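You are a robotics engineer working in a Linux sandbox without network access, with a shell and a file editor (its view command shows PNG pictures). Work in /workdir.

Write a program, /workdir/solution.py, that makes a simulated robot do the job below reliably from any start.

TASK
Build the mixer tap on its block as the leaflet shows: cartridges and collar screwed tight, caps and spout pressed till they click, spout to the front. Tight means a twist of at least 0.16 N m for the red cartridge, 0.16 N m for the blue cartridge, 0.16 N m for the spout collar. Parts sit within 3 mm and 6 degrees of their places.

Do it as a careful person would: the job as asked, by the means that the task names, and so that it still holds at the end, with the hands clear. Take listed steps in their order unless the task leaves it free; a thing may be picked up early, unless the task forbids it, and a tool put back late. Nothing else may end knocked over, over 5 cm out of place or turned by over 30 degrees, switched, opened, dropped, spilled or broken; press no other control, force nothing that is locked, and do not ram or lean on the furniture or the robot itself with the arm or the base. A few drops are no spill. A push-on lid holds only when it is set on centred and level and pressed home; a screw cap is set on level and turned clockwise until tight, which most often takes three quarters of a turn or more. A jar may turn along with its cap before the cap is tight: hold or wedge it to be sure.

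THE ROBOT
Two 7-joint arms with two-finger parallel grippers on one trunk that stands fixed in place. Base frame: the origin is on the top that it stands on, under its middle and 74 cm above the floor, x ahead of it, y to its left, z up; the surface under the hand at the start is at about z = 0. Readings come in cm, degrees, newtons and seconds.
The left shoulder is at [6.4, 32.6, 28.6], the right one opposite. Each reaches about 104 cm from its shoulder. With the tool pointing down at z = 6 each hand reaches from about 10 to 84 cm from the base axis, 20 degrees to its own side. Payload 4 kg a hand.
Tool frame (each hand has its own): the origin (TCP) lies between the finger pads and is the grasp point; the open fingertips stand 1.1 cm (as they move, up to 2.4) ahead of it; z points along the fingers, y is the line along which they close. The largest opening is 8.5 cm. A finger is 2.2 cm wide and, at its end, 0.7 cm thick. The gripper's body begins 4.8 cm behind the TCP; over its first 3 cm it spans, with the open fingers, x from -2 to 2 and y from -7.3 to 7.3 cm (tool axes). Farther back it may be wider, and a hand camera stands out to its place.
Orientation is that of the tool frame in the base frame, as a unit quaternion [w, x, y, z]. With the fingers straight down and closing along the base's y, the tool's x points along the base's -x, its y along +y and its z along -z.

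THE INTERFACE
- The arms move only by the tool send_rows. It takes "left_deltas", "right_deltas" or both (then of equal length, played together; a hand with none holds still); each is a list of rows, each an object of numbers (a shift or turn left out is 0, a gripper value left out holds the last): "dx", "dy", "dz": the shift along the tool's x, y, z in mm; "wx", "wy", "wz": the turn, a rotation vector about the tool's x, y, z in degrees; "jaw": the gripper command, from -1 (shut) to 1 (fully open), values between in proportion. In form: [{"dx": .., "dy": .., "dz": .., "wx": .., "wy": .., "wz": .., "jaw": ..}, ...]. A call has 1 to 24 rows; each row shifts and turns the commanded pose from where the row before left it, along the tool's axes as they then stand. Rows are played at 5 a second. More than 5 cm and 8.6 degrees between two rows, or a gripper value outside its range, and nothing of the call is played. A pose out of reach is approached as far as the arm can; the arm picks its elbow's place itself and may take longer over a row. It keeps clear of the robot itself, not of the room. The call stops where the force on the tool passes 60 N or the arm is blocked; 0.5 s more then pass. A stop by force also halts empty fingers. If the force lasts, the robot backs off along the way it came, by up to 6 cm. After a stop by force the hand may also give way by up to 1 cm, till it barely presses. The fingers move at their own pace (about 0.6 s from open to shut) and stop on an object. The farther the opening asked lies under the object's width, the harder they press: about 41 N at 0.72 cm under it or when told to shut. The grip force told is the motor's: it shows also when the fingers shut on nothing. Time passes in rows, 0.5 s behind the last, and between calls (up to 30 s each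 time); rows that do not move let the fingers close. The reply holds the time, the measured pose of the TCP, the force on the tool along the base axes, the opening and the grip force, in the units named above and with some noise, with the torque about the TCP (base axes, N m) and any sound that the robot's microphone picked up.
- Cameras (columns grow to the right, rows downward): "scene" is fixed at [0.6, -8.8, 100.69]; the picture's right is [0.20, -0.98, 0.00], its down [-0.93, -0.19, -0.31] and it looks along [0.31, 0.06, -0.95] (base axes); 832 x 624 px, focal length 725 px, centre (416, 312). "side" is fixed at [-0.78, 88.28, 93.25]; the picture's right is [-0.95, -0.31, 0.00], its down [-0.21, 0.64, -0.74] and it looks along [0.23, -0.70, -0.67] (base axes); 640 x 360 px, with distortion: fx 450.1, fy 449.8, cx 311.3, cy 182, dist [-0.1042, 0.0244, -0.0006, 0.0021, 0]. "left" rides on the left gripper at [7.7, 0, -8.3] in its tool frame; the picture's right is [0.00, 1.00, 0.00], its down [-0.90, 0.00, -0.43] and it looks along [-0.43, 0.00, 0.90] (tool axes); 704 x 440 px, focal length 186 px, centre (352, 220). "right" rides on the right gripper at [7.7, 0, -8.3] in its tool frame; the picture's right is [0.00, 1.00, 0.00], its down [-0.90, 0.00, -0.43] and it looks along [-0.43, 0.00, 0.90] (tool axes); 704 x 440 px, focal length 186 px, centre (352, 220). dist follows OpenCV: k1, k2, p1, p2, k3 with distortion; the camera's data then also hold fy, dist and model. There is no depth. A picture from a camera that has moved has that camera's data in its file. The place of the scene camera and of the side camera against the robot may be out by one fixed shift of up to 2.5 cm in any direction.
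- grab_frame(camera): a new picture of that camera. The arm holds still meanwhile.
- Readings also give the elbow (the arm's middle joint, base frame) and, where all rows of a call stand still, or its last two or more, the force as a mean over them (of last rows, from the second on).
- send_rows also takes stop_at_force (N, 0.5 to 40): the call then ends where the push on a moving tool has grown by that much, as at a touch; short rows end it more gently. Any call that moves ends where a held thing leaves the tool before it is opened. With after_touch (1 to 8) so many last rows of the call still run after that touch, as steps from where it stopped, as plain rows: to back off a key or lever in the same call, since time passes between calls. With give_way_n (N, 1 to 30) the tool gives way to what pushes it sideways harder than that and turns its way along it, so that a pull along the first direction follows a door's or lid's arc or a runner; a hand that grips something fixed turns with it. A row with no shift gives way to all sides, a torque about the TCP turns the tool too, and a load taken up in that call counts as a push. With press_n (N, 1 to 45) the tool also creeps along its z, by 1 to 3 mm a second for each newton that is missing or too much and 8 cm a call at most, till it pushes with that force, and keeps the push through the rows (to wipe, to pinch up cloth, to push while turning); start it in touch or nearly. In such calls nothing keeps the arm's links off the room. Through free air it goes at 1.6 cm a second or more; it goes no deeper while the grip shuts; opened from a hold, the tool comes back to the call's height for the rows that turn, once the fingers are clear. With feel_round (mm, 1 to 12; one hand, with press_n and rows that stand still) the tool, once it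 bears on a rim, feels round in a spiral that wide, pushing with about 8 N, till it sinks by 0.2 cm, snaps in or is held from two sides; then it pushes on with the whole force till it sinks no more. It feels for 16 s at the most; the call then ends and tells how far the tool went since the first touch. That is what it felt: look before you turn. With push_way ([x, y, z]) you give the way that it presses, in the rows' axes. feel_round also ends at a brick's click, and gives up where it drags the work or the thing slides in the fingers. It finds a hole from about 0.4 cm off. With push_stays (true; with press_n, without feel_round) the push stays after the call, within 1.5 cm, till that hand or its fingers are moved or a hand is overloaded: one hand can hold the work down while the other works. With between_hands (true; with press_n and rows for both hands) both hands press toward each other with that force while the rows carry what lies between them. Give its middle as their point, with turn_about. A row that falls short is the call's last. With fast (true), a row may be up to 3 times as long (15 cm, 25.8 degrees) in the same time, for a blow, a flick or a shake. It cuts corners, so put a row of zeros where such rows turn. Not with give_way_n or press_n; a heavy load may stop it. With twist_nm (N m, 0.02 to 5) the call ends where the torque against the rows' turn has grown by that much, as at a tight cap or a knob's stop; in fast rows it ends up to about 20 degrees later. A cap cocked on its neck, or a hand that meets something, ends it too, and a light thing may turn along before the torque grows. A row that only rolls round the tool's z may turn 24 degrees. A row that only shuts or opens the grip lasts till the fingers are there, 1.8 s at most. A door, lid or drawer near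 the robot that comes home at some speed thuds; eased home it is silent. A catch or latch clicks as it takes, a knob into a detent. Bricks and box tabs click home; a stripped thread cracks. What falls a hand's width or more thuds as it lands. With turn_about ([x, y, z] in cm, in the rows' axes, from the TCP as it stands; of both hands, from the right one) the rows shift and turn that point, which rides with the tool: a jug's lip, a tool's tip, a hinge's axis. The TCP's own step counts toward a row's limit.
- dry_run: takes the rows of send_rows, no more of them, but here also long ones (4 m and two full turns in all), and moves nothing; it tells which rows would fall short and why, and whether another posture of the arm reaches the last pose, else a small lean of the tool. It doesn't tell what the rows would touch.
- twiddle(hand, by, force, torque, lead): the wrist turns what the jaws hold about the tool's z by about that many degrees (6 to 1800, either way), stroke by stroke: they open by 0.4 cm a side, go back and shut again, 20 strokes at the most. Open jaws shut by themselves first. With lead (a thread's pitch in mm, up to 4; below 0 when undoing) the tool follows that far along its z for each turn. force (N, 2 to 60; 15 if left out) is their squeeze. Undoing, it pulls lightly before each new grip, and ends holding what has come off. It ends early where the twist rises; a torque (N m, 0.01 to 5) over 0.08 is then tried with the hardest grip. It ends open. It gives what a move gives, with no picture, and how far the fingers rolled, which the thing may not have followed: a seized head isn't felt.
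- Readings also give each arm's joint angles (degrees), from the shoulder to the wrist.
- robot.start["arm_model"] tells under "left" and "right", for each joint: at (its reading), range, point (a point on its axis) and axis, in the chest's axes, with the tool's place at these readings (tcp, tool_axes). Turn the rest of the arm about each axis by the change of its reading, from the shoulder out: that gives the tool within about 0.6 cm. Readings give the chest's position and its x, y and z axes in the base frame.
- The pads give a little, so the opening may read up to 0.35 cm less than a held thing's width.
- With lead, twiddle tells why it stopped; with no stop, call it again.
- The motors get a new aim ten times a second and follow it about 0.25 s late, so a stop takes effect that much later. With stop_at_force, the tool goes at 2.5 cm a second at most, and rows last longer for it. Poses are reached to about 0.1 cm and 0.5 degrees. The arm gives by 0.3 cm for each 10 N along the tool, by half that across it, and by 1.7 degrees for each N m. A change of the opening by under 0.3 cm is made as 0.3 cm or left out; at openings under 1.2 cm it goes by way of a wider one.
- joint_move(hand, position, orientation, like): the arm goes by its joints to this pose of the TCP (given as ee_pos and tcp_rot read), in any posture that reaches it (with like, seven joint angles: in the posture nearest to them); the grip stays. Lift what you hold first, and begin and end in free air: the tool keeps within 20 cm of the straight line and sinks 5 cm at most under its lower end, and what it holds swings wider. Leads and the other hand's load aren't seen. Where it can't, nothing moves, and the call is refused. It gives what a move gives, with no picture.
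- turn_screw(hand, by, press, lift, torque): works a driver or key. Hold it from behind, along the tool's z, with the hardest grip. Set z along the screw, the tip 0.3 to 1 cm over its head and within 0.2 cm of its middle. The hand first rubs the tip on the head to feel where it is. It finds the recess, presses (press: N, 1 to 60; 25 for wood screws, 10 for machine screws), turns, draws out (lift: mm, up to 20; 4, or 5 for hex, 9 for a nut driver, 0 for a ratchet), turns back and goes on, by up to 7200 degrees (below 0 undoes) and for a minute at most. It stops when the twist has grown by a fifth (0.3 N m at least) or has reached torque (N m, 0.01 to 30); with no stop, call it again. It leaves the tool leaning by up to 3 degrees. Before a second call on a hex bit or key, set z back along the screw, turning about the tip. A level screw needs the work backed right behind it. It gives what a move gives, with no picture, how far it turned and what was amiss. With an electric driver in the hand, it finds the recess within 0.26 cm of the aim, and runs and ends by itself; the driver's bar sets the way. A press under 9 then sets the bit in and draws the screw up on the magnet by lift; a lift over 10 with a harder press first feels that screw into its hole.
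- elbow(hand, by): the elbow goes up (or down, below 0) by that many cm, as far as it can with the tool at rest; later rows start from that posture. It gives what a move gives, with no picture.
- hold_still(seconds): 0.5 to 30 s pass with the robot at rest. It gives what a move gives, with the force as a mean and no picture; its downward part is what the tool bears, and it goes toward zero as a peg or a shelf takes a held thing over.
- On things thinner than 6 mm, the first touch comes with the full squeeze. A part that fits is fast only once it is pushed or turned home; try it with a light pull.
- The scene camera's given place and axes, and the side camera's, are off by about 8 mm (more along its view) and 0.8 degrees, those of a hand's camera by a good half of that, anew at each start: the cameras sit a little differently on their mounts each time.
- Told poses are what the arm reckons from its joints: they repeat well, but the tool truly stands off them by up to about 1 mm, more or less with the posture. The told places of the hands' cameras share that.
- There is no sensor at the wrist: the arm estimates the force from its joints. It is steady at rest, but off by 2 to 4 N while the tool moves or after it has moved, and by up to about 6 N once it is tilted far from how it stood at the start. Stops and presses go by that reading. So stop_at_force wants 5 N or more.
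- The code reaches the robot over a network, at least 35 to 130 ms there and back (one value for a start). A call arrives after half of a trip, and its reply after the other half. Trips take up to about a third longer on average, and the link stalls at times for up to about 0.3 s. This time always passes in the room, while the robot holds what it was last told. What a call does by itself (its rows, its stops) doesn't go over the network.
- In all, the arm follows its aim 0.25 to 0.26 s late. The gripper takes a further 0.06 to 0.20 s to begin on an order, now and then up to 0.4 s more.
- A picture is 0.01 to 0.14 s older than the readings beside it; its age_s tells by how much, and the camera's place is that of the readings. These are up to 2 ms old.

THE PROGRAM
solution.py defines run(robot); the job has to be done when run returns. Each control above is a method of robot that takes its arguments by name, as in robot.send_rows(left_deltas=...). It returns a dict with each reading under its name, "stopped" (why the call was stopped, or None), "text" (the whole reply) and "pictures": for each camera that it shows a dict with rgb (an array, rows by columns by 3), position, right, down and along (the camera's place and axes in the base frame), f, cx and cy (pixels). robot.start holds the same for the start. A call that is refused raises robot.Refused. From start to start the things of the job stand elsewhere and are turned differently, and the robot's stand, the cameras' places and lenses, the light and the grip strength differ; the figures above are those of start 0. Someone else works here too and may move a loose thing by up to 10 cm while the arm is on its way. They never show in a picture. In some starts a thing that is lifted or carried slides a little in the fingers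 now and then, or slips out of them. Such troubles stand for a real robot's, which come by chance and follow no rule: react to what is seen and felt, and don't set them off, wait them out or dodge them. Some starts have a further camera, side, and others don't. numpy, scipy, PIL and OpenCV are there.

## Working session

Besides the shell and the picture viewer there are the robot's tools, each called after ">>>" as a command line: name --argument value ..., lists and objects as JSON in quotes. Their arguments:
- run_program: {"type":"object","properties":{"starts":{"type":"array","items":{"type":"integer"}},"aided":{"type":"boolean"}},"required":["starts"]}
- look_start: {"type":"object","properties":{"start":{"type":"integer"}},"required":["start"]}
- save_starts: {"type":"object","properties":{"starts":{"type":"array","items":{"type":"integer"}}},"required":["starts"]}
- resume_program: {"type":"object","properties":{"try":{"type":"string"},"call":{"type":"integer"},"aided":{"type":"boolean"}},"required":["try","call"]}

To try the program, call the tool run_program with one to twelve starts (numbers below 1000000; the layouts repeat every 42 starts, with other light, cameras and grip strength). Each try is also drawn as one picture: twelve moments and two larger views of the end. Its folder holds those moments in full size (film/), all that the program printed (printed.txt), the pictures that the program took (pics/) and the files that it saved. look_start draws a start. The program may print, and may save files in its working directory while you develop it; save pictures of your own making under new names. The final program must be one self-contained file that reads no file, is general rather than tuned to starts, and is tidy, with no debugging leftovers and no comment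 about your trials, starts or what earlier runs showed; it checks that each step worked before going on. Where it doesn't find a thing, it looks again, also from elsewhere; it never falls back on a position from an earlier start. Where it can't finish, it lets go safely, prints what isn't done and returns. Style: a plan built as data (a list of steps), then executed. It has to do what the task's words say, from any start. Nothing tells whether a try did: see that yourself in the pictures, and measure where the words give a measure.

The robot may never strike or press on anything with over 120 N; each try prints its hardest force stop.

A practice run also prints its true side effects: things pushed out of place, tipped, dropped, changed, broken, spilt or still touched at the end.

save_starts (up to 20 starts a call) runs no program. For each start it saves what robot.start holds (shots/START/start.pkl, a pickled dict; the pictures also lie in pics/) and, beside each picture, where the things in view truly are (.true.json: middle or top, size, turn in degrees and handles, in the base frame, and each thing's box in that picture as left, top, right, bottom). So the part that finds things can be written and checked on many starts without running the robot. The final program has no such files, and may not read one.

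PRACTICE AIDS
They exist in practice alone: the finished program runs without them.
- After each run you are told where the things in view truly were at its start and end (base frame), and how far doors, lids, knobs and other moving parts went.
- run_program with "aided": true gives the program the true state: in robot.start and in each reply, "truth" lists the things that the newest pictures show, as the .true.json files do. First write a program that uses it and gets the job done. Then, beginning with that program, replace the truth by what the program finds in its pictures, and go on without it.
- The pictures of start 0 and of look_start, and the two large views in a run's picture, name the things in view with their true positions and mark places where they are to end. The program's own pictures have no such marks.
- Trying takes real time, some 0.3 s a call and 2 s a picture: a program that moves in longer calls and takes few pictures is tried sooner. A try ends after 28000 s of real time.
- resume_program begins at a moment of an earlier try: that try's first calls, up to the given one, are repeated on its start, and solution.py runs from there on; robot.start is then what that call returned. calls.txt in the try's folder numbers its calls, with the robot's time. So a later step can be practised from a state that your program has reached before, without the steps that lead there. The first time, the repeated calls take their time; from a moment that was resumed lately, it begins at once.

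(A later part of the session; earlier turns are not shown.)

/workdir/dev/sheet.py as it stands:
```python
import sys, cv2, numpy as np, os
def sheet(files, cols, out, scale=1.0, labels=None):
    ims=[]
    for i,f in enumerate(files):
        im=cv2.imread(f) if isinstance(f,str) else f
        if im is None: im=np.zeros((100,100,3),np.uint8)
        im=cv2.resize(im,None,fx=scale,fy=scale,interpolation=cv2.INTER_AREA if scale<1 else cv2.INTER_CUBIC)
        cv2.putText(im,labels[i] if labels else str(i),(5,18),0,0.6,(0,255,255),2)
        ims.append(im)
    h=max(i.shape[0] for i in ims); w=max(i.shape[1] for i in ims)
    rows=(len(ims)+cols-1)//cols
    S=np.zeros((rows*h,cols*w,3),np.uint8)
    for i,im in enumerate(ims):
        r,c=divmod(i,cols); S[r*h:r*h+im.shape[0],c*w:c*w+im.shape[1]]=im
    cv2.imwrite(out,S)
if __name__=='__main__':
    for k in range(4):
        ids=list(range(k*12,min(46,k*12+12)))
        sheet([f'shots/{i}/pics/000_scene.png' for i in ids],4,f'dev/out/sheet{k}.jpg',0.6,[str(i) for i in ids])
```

```bash
cd /workdir && cat dev/keep.sh dev/spy.py dev/base.py dev/ev.py | head -220; ls runs/042_start32 runs/042_start32/pics | head -80; tail -60 runs/042_start32/log.txt | cut -c1-220
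```

```text
cd /workdir; for r in "$@"; do mkdir -p data/$r; cp -l runs/$r/pics/*t.png runs/$r/pics/*scene.png data/$r/ 2>/dev/null; done; du -sh data

# ---- development only: logs against the truth ----
def _truth(): return next((v['truth'] for v in reversed(VIEWS) if v['truth']),None) or []
def _tnear(name,p,r=2.5):
    for v in reversed(VIEWS[-8:]):
        c=[t for t in v['truth'] or [] if (t['name']==name or name=='spout' and 'swan' in t['name']) and norm((np.array(t['centre'])-p)[:2])<r]
        if c: return min(c,key=lambda t:norm(np.array(t['centre'])-p))
def _ts(t): return t and f"{t['centre']} tilt {t['tilt']} yaw {t['yaw']} z {t['foot_top_z']}"
def _wrap(name,before=None,after=None):
    f=globals()[name]
    def g(*a,**k):
        old=TAG[0]; x=before and before(*a,**k); t=time.process_time()
        try: r=f(*a,**k)
        except Trouble as e:
            if not hasattr(e,'logged'): log('TROUBLE in',name,':',e); e.logged=1
            raise
        finally: TAG[0]=old
        if after: after(r,x,time.process_time()-t,*a,**k)
        return r
    globals()[name]=g
def _tag(s): TAG[0]=s
def _stock(r,x,dt,bench,views,region,*a):
    T={}
    for v in VIEWS[-len(views):]:
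        for t in v['truth'] or []:
            if t['name'] in KINDS: T[t['name'],tuple(np.round(np.array(t['centre'])/2))]=t
    P=[p for p in bench.loose if region(p.middle) and p.kind is not SPOUT]; out=[]
    for t in T.values():
        c=[p for p in P if p.kind.name==t['name'] and norm(p.middle-t['centre'])<1.2]
        if c:
            p=c[0]; P.remove(p); e=norm(p.middle-t['centre']); tt=min(t['tilt'],180-t['tilt']) if p.kind.reversible else t['tilt']
            out.append(f"{t['name'].split()[-1][:3]}{'*'*(t['tilt']>3)}{p.merit:.1f}"+(f" OFF(e{e:.2f} tilt {p.tilt:.0f}/{tt})" if e>.22 or abs(p.tilt-tt)>6 else ''))
        elif region(np.array(t['centre'])) and not any(q.fitted and q.kind.name==t['name'] and norm(q.middle-t['centre'])<2 for q in bench.parts): out.append(f"MISS({t['name']} t{t['tilt']})")
    log('stock',VIEWS[-1]['n'],f'{dt:.0f}s',*out,*[f'EXTRA({p.kind.name} {p.merit:.1f} {p.middle.round(0)})' for p in P if T],'blots',len(bench.blots))
    if any(p.kind is SPOUT and p.tilt<3 for p in bench.parts): pickle.dump(dict(mats=[(m.p,m.R) for m in bench.mats],block=(bench.block.p,bench.block.R),mounts={a.side:(a.mount.p,a.mount.R) for a in bench.working},spout=[(p.pose.p,p.pose.R) for p in bench.parts if p.kind is SPOUT][0]),open('info.pkl','wb'))
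_wrap('take_stock',None,_stock)
_wrap('survey',lambda b,*a:_tag('survey'),lambda r,x,dt,b,*a:log('SURVEYED spout',b.parts[0].pose.p,round(b.parts[0].merit,2),round(bearing(b.parts[0].pose.R[:,0])-bearing(b.mats[1].R[:,0])),f'{dt:.0f}s'))
_wrap('inspect',lambda b,p:_tag(f'inspect {p[0]:.1f} {p[1]:.1f}'))
_wrap('look_around',lambda b,p:(_tag(f'around {p[0]:.1f} {p[1]:.1f}'),log('LOOK AROUND',p)))
_wrap('view_mats',lambda b,a:(_tag('survey'),a and log('RESURVEY',a)))
_wrap('attempt',lambda b,s:log('STEP',s.part,s.socket,'t',LINK[0].readings['t'],'cpu',round(time.process_time())))
_wrap('take',lambda b,p,g:(_tag('take '+p.kind.name),log('take',p.kind.name,g.arm.side,p.middle,'tilt',round(p.tilt),'tool',round(angle_between(g.tool.axis,-UP)),'hold',g.hold.p,'cost',round(g.cost,1),'| true',_ts(_tnear(p.kind.name,p.middle)))))
_wrap('sighted',None,lambda r,x,dt,k,*a:log('  sighted',r[0][:2],round(r[1],2)))
_wrap('rearrange',lambda b,p,t:log('REARRANGE',p.kind.name))
_wrap('set_down',lambda b,a,t:log('SET DOWN',a.load.kind.name))
_wrap('line_up',lambda b,a,s:_tag('over '+s.part),lambda r,x,dt,b,a,s:log('  lined up; spins',len(r)))
def _hold0(a,v):
    t=_tnear(a.load.kind.name,(v.tool@a.hold)(a.load.kind.height/2*UP),7)
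    return a.hold,t and (v.tool.inverse()(t['centre'])-a.hold(a.load.kind.height/2*UP),t['tilt'])
_wrap('check_hold',lambda a,v:(_hold0(a,v),log('  true in hand',_hold0(a,v)[1]))[0],lambda r,x,dt,a,v:_last[0]<.25 and log('  in hand agree',round(_last[0],2)))
_wrap('check_socket',lambda b,a,s,v:a.block.p,lambda r,x,dt,b,a,s,v:(norm(a.block.p-x)>.04 or not r) and log('  socket',r,(a.block.p-x)[:2],round(_last[0],2)))
_wrap('lower_to',None,lambda r,x,dt,a,*k:log('  lowered to',round(foot(a),2),'asked',round(k[0],2)))
_wrap('press_top',None,lambda r,x,dt,*a,**k:log('  pressed top',r))
_wrap('pin_down',lambda b,p,v:_tag(f'pin {p.middle[0]:.1f} {p.middle[1]:.1f}'))
_wrap('locate_spout',lambda b:_tag('spout'),lambda r,x,dt,b:log('spout',r.pose.p,round(r.tilt,1),round(bearing(r.pose.R[:,0])-bearing(b.mats[1].R[:,0]),1),round(r.merit,2)))
_wrap('retake',lambda *a:log('RETAKE'))
_ag,_ps=agreement,paint_score; _last=[0]
def agreement(*a,**k): _last[0]=_ag(*a,**k); return _last[0]
def paint_score(*a,**k): _last[0]=_ps(*a,**k); return _last[0]
_wrap('lies_in_bore',lambda b,a,s:_tag('bore '+s.part+' '+s.socket),lambda r,x,dt,*a:log('  in bore',r,round(_last[0],2)))
def _after_fit(r,x,dt,b,a,s):
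    TAG[0]='after '+s.part; a.look(); log('  FITTED',s.part,_ts(_tnear(s.part,a.block(SOCKETS[s.socket]),7 if s.part=='spout' else 2.5)),'socket',a.block(SOCKETS[s.socket])[:2])
for _f in {s.fit.__name__ for s in PLAN}: _wrap(_f,lambda b,a,s:_tag('fit '+s.part),_after_fit)
for _s in PLAN: _s.fit=globals()[_s.fit.__name__]
for _f in ('fetch','locate','free_hands'): _wrap(_f)
_run=run
def run(robot):
    json.dump(robot.start.get('truth'),open('truth.json','w'))
    try: _run(robot)
    except BaseException:
        import traceback; log('CRASH',traceback.format_exc()); print('CRASH')
    log('END t',LINK[0].readings['t'],'cpu',round(time.process_time()))
_wrap('enters',None,lambda r,x,dt,a,s,sp:r or log('  touch',round(foot(a)-s.enter,2)))
import sys; sys.tracebacklimit=-4 and 12
import os, sys, json, pickle, time, glob
os.environ['OPENBLAS_NUM_THREADS']='1'
sys.path.insert(0,'/workdir/dev')
for _f in sorted(glob.glob('/workdir/src/*.py')):
    exec(compile(open(_f).read(),_f,'exec'))
from sheet import sheet
np.set_printoptions(precision=2,suppress=True,linewidth=200)
def load_views(run,pick=lambda d:True,mounts={}):
    out=[]
    for d in pickle.load(open(f'/workdir/runs/{run}/views.pkl','rb')):
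        if not pick(d): continue
        d=dict(d); d['rgb']=cv2.imread(f"/workdir/data/{run}/{d['file']}")[...,::-1].copy()
        v=View(d,Pose(*d['tool']) if 'tool' in d else None,d.get('opening'),mounts.get(d['cam'])); v.meta={k:x for k,x in d.items() if k!='rgb'}; out.append(v)
    return out
def draw(view,items,centre=None,half=60,zoom=4,gain=1.0,mask=True):
    im=np.clip(view.rgb[...,::-1].astype('f')*gain,0,255).astype(np.uint8)
    if mask: im[...,1][(view.free==0)&(cv2.dilate(view.free,np.ones((3,3)))>0)]=160
    c=np.round(view.project(centre)).astype(int) if centre is not None else np.array(im.shape[1::-1])//2
    hw=(half,half) if np.isscalar(half) else half
    o=c-hw
    M=np.float32([[zoom,0,-(o[0]-.5)*zoom-.5],[0,zoom,-(o[1]-.5)*zoom-.5]])
    im=cv2.warpAffine(im,M,(int(2*hw[0]*zoom),int(2*hw[1]*zoom)),flags=cv2.INTER_CUBIC)
    for k,(pieces,pose,*rest) in enumerate(items):
        _,uv,_,_=outline(pieces,pose,view,0.2,*rest)
        for p in uv@M[:,:2].T+M[:,2]:
            cv2.circle(im,(int(p[0]*8),int(p[1]*8)),7,[(0,255,0),(255,0,255),(0,255,255)][k%3],-1,cv2.LINE_AA,3)
    return im
def tru(run): return json.load(open(f'/workdir/runs/{run}/truth.json'))
from scipy.spatial import cKDTree
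def at(x,y=0,z=0): return Pose(np.array([x,y,z],float),np.eye(3))
def vec_pose(v): return Pose(np.array(v[:3],float),cv2.Rodrigues(np.radians(np.array(v[3:6],float)))[0])
def icp(build,x0,reaches=(5,3,2,1.5,1.2),prior=None,quiet=False):
    """build(x) -> list of (pieces, pose, view); fits x to the edges"""
    x=np.array(x0,float)
    for reach in reaches:
        obs=[]
        for pieces,pose,v in build(x):
            _,uv,n,w=outline(pieces,pose,v,0.15); o,c=edge_offsets(v,uv,n,reach); k=c>0.3
            obs.append((uv[k]+o[k,None]*n[k],n[k],np.sqrt(c*w)[k]))
        def res(x):
            r=[]
            for (pieces,pose,v),(p,pn,w) in zip(build(x),obs):
                _,uv,n,ww=(a[0] for a in outlines(pieces,v,pose.p[None],pose.R[None],0.1))
                uv,n=uv[ww>0],n[ww>0]
                if not len(p): continue
                i=cKDTree(np.c_[uv,3*doubled(n)]).query(np.c_[p,3*doubled(pn)])[1]
                d=((p-uv[i])*n[i]).sum(1)*np.sign((n[i]*pn).sum(1)); r.append(d*w)
            if prior is not None: r.append((x-x0)/prior)
            return np.concatenate(r)
        for it in range(2):
            r=res(x); J=np.stack([np.clip((res(x+e*0.02)-r)/0.02,-60,60) for e in np.eye(len(x))],1)
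            w=1/(1+(r/(0.35*reach))**2)
            if prior is not None: w[-len(x):]=1
            x=x-np.linalg.solve((J.T*w)@J+1e-3*np.eye(len(x)),(J.T*w)@r)
        if not quiet: print(reach,'rms',np.sqrt(np.mean(np.minimum(r,2)**2)).round(3),'med',np.median(abs(r)).round(3),len(r))
    return x
def survey(run,pick=lambda d:d['tag'].startswith(('low','high'))):
    I=pickle.load(open(f'/workdir/runs/{run}/info.pkl','rb'))
    V=load_views(run,pick,{c:Pose(*I[c][:2]) for c in ('left','right') if c in I})
    return V,[Pose(*m) for m in I['mats']],Pose(*I['right'][2:])
RUNS=['011_start0','011_start5']+[f'012_start{i}' for i in (1,6,8,11,14,19,28)]
def run_mounts(run):
    V=load_views(run,lambda d:d['tag']=='calib'); T=[t for t in tru(run) if t['name']=='mixer body'][0]; M={}
    f=f'/workdir/runs/{run}/mounts.pkl'
    if os.path.exists(f): return {c:Pose(*m) for c,m in pickle.load(open(f,'rb')).items()}
    for c in ('left','right'):
        W=[v for v in V if v.meta['cam']==c]
        if W: M[c]=calibrate(W,level(T['centre'],T['yaw']))[0]
    pickle.dump({c:(m.p,m.R) for c,m in M.items()},open(f,'wb')); return M
def tpose(t): return Pose(np.array([*t['centre'][:2],t['foot_top_z'][0]]),turn(UP,t['yaw']))
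def info(run):
    I=pickle.load(open(f'/workdir/runs/{run}/info.pkl','rb'))
    return [Pose(*m) for m in I['mats']],Pose(*I['block']),{c:Pose(*m) for c,m in I['mounts'].items()},Pose(*I['spout'])
def metas(run): return pickle.load(open(f'/workdir/runs/{run}/views.pkl','rb'))
def get_views(run,ns): ns=set(ns); return load_views(run,lambda d:d['n'] in ns,info(run)[2])
def groups(run,word):
    G=[]; last=None
    for d in metas(run):
        if d['tag'].startswith(word):
            if d['tag']!=last or word=='inspect' and len(G[-1])==3: G.append([])
            G[-1].append(d)
        last=d['tag']
    return G
def target(g):
    p=np.array([*map(float,g[0]['tag'].split()[1:]),2]); c=[t for t in g[-1]['truth'] if t['name'] in KINDS and norm((t['centre']-p)[:2])<1.5]
    return p,(c[0] if c and all(any(u['centre']==c[0]['centre'] for u in d['truth']) for d in g) else None)
R23=[f'023_start{i}' for i in (0,1,5,6,14,28)]
exec(open('/workdir/dev/base.py').read())
class _R:
    def __init__(s,i): s.start=pickle.load(open(f'/workdir/shots/{i%42}/start.pkl','rb'))
_B={}
def bench_for(run,T):
    if run not in _B:
        b=Bench(_R(int(run.split('start')[1]))); b.mats,b.block,_,sp=info(run); sp=find_spout(b.mats[1],get_views(run,[d["n"] for d in groups(run,"survey")[0][-6:]])); b.spm=sp.merit; sp=sp.pose; b.extras=placed([HOLDER],sp)+[placed([c],m)[0] for c,m in zip(CUPS,b.mats)]; b.sp=sp; b.working=b.arms
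        b.leaflet=leaflet(find_leaflet(get_views(run,[d['n'] for d in groups(run,'survey')[0]]),middle_of(b.mats)),21.6); _B[run]=b
    b=_B[run]; b.blots=[]; b.parts=[Part(SPOUT,b.sp)]+[Part(KINDS[t['name']],tpose(t),fitted=True) for t in T if t['name'] in KINDS and is_fit(b,t)]
    return b
def is_fit(b,t): return any(norm((b.block(s)-t['centre'])[:2])<1.5 for s in SOCKETS.values())
def truth_in(g):
    T=[]
    for d in reversed(g): T+=[t for t in d['truth'] if t['name'] in KINDS and not any(u['name']==t['name'] and norm(np.subtract(u['centre'],t['centre']))<1 for u in T)]
    return T
def cases(run):
    seen=set()
    for g in groups(run,'inspect'):
        p,t=target(g)
        if t and (t['name'],tuple(t['centre'])) not in seen and len(g)>1: seen.add((t['name'],tuple(t['centre']))); yield g,p,t
def short(n): return ''.join(w[:3] for w in n.replace('index ','').split()[-2:])
def report(b,T,region,V=None,only=None):
    P=[p for p in b.loose if region(p.middle) and p.kind is not SPOUT]; out=[]; bad=0
    for t in T:
        if is_fit(b,t): continue
        c=sorted((p for p in P if p.kind.name==t['name'] and norm(p.middle-t['centre'])<1.5),key=lambda p:norm(p.middle-t['centre'])); star='>'*(only is not None and t['centre']==only['centre'])
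        if c:
            p=c[0]; P.remove(p); e=norm(p.middle-t['centre']); tt=min(t['tilt'],180-t['tilt']) if p.kind.reversible else t['tilt']; off=e>.25 or abs(p.tilt-tt)>6
            out.append(f"{star}{short(t['name'])}{'*'*(t['tilt']>3)}{p.merit:.1f}"+(f" OFF(e{e:.2f} t{p.tilt:.0f}/{tt})" if off else '')); bad+=off
        elif region(np.array(t['centre'])): out.append(f"{star}MISS({short(t['name'])} t{t['tilt']})"); bad+=1
    return out+[f'EXTRA({short(p.kind.name)} {p.merit:.1f} t{p.tilt:.0f} {p.middle[:2].round(0)})' for p in P],bad+len(P)
def true_part(b,t,V):
    c=np.array(t['centre']); k=KINDS[t['name']]; V=best_views(V,c); S=near(backdrop(b),c,12)
    Rs=np.array([turn(heading(a),t['tilt'])@turn(UP,s) for a in range(0,360,6 if k.round else 30) for s in ((0,) if k.round else range(0,90,15))])
    sc=scan(k.pieces,V,c-Rs[:,:,2]*k.height/2,Rs,grid(.2,.1),S).max(1)
    F=[p for j in np.argsort(-sc)[:4] for p in settle(k,Pose(c-Rs[j][:,2]*k.height/2,Rs[j]),V,S,floors_about(b,c))]
    return max(F,key=lambda p:p.merit),sc.max()
def case(run,n):
    g=[g for g in groups(run,'inspect') if g[0]['n']==n][0]; p,t=target(g); T=truth_in(g); b=bench_for(run,T); V=get_views(run,[d['n'] for d in g])
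    for v,s in itertools.product(V,b.surfaces[:3]): v.discount(s)
    return b,V,p,t,T
runs/042_start32:
calls.txt
film
film.png
info.pkl
log.txt
pics
printed.txt
solution.py
truth.json
views.pkl

runs/042_start32/pics:
872_left.json
872_left.png
877_right.json
877_right.png
880_right.json
880_right.png
882_right.json
882_right.png
886_right.json
886_right.png
893_right.json
893_right.png
898_right.json
898_right.png
900_right.json
900_right.png
902_right.json
902_right.png
904_right.json
904_right.png
906_right.json
906_right.png
908_right.json
908_right.png
910_right.json
910_right.png
912_right.json
912_right.png
928_right.json
928_right.png
930_right.json
930_right.png
932_right.json
932_right.png
934_right.json
934_right.png
936_right.json
936_right.png
938_right.json
938_right.png
940_right.json
940_right.png
942_right.json
942_right.png
945_right.json
945_right.png
947_right.json
947_right.png
949_right.json
949_right.png
951_right.json
951_right.png
953_right.json
953_right.png
955_right.json
955_right.png
957_right.json
957_right.png
959_right.json
959_right.png
983_scene.json
983_scene.png
869 r send_  t 1609.6 [28.99, -12.56, 23.47] F [2.0, 0.2, -2.9] Tz -0.1 o 1.8 37 
870 pic B 932_right.png
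871 r send_  t 1611.5 [33.27, -19.84, 23.48] F [1.0, 1.9, -0.6] Tz 0.0 o 1.8 38 
872 pic B 934_right.png
873 r send_  t 1613.3 [27.25, -14.42, 25.01] F [1.3, 0.1, -1.8] Tz -0.25 o 1.8 38 
874 pic B 936_right.png
875 r send_  t 1614.1 [27.28, -14.41, 23.5] F [1.0, 0.8, -2.1] Tz -0.02 o 1.8 38 
876 pic B 938_right.png
877 r send_  t 1614.9 [27.22, -14.39, 21.98] F [1.3, 1.8, -2.2] Tz -0.06 o 1.8 38 
878 pic B 940_right.png
879 r send_  t 1615.7 [27.29, -14.37, 21.08] F [0.7, 0.4, -2.8] Tz -0.05 o 1.8 38 
880 pic B 942_right.png
MEAS [((0.8), (0.76)), ((1.0), (0.52)), ((0.4), (0.56)), ((0.2), (0.53)), ((6.2), (0.49)), ((4.4), (0.52)), ((2.8), (0.33)), ((1.8), (0.31))] all 0.8 0.39 None
881 r send_  t 1617.1 [27.24, -14.4, 23.64] F [0.3, 0.5, -1.6] Tz -0.23 o 1.8 38 
882 r send_  t 1618.8 [21.24, -9.04, 23.49] F [1.5, 0.9, 1.3] Tz -0.19 o 1.8 38 
883 pic C 945_right.png
884 r send_  t 1620.0 [24.31, -11.72, 23.46] F [2.1, 1.0, -1.7] Tz -0.36 o 1.8 38 
885 pic C 947_right.png
886 r send_  t 1621.5 [29.0, -12.53, 23.53] F [2.1, 0.5, 0.0] Tz -0.14 o 1.8 38 
887 pic C 949_right.png
888 r send_  t 1623.3 [33.09, -19.77, 23.48] F [0.9, 1.6, -2.0] Tz 0.0 o 1.8 38 
889 pic C 951_right.png
890 r send_  t 1625.1 [27.2, -14.35, 24.98] F [0.1, 1.2, -0.9] Tz -0.15 o 1.8 38 
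891 pic C 953_right.png
892 r send_  t 1625.9 [27.2, -14.36, 23.44] F [0.5, 0.8, -1.2] Tz -0.13 o 1.8 38 
893 pic C 955_right.png
894 r send_  t 1626.8 [27.19, -14.35, 21.96] F [0.9, 2.5, -1.4] Tz -0.09 o 1.8 38 
895 pic C 957_right.png
896 r send_  t 1627.6 [27.19, -14.4, 21.04] F [0.3, 2.0, -0.4] Tz -0.23 o 1.8 37 
897 pic C 959_right.png
MEAS [((0.0), (0.76)), ((0.4), (0.49)), ((-0.2), (0.49)), ((-0.6), (0.54)), ((7.0), (0.4)), ((4.4), (0.53)), ((2.6), (0.5)), ((1.6), (0.35))] all 0.0 0.37 None
898 r send_ {'stop_at_force': 14} t 1628.7 [27.2, -14.38, 20.94] F [0.4, 1.4, -0.6] Tz -0.23 o 1.8 38 
899 r send_  t 1629.5 [27.3, -14.38, 21.02] F [1.3, 1.6, -0.9] Tz -0.18 o 1.8 38 
900 r send_ {'stop_at_force': 7} t 1633.1 [27.26, -14.47, 19.52] F [0.3, -0.3, 0.5] Tz -0.06 o 1.8 38 stopped in row 15 (right hand): the force on the tool changed by as much as was asked; the commanded pose now lies on 
901 r send_ {'stop_at_force': 7} t 1635.6 [27.3, -14.4, 18.8] F [2.4, 1.1, -0.5] Tz -0.13 o 1.8 38 stopped in row 10 (right hand): the force on the tool changed by as much as was asked; the commanded pose now lies on the
902 r send_ {'stop_at_force': 7} t 1637.1 [27.34, -14.39, 18.73] F [2.1, 0.6, 0.0] Tz -0.21 o 1.8 37 stopped in row 5 (right hand): the force on the tool changed by as much as was asked; the commanded pose now lies on th
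FOOT 5.559738485860695
903 r send_ {'stop_at_force': 7} t 1638.3 [27.32, -14.39, 18.64] F [1.5, 0.6, -3.9] Tz -0.07 o 1.8 38 stopped in row 3 (right hand): the force on the tool changed by as much as was asked; the commanded pose now lies on t
904 r send_ {'stop_at_force': 7} t 1639.6 [27.33, -14.4, 18.61] F [1.2, 0.0, -0.9] Tz -0.1 o 1.8 38 stopped in row 4 (right hand): the force on the tool changed by as much as was asked; the commanded pose now lies on the
  lowered to 5.44 asked 4.0
905 r send_  t 1640.6 [27.34, -14.31, 18.62] F [1.8, 0.8, 0.0] Tz -0.02 o 2.73 0 
906 r send_  t 1642.4 [27.35, -14.38, 27.15] F [-0.2, 1.0, -0.3] Tz -0.12 o 2.73 0 
907 r send_  t 1643.5 [27.35, -14.37, 27.13] F [-0.3, 1.0, -0.2] Tz -0.12 o 1.52 0 
908 r send_  t 1644.5 [27.35, -14.37, 27.13] F [-0.3, 1.1, -0.2] Tz -0.12 o 0.84 0 
909 r send_ {'stop_at_force': 14} t 1647.2 [31.15, -17.78, 26.19] F [0.7, -0.1, -0.4] Tz 0.0 o 0.84 0 
910 r send_  t 1648.0 [31.13, -17.77, 26.19] F [0.8, 0.0, -0.3] Tz -0.01 o 0.84 0 
911 r send_  t 1648.8 [31.13, -17.77, 26.2] F [0.8, -0.1, -0.4] Tz -0.01 o 0.84 0 
912 r send_  t 1649.5 [31.14, -17.9, 26.2] F [0.7, 0.2, -0.7] Tz 0.02 o 0.84 0 
913 r send_  t 1650.3 [31.14, -17.9, 26.21] F [0.8, 0.2, -0.6] Tz 0.02 o 0.84 0 
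914 r send_ {'stop_at_force': 7} t 1652.9 [31.08, -17.88, 24.65] F [0.6, -0.7, -0.9] Tz -0.09 o 0.84 0 stopped in row 10 (right hand): the force on the tool changed by as much as was asked; the commanded pose now lies on
915 r send_ {'stop_at_force': 7} t 1654.3 [31.13, -17.88, 24.51] F [1.4, -1.0, 0.2] Tz -0.11 o 0.84 1 stopped in row 4 (right hand): the force on the tool changed by as much as was asked; the commanded pose now lies on t
916 r send_ {'stop_at_force': 7} t 1655.5 [31.1, -17.89, 24.48] F [1.1, 0.1, -0.5] Tz -0.21 o 0.84 0 stopped in row 4 (right hand): the force on the tool changed by as much as was asked; the commanded pose now lies on th
917 r send_ {'press_n': 18, 'push_way': [0.32215689082137644, 0.0007878613723211252, 0.9466859653394899]} t 1657.8 [30.91, -17.66, 23.67] F [1.5, -0.5, 6.1] Tz -0.02 o 1.72 34 
918 r send_ {'press_n': 28, 'push_way': [0.3260957223538319, -0.005616929731119471, 0.9453200674707634]} t 1659.5 [30.51, -17.19, 23.07] F [-2.6, -1.6, 26.0] Tz -0.09 o 1.8 38  heard: snap
919 r send_  t 1660.9 [30.41, -17.33, 27.08] F [0.6, 0.7, -0.4] Tz -0.19 o 1.8 38  heard: pop
CLICKED True
920 r joint  t 1666.9 [24.35, -59.24, 23.99] F [0.6, 1.9, -0.3] Tz -0.2 o 1.8 37 q [-50   6   6 113  -1  60   1] 
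921 pic C 983_scene.png
None
END t 1666.9 cpu 5
```

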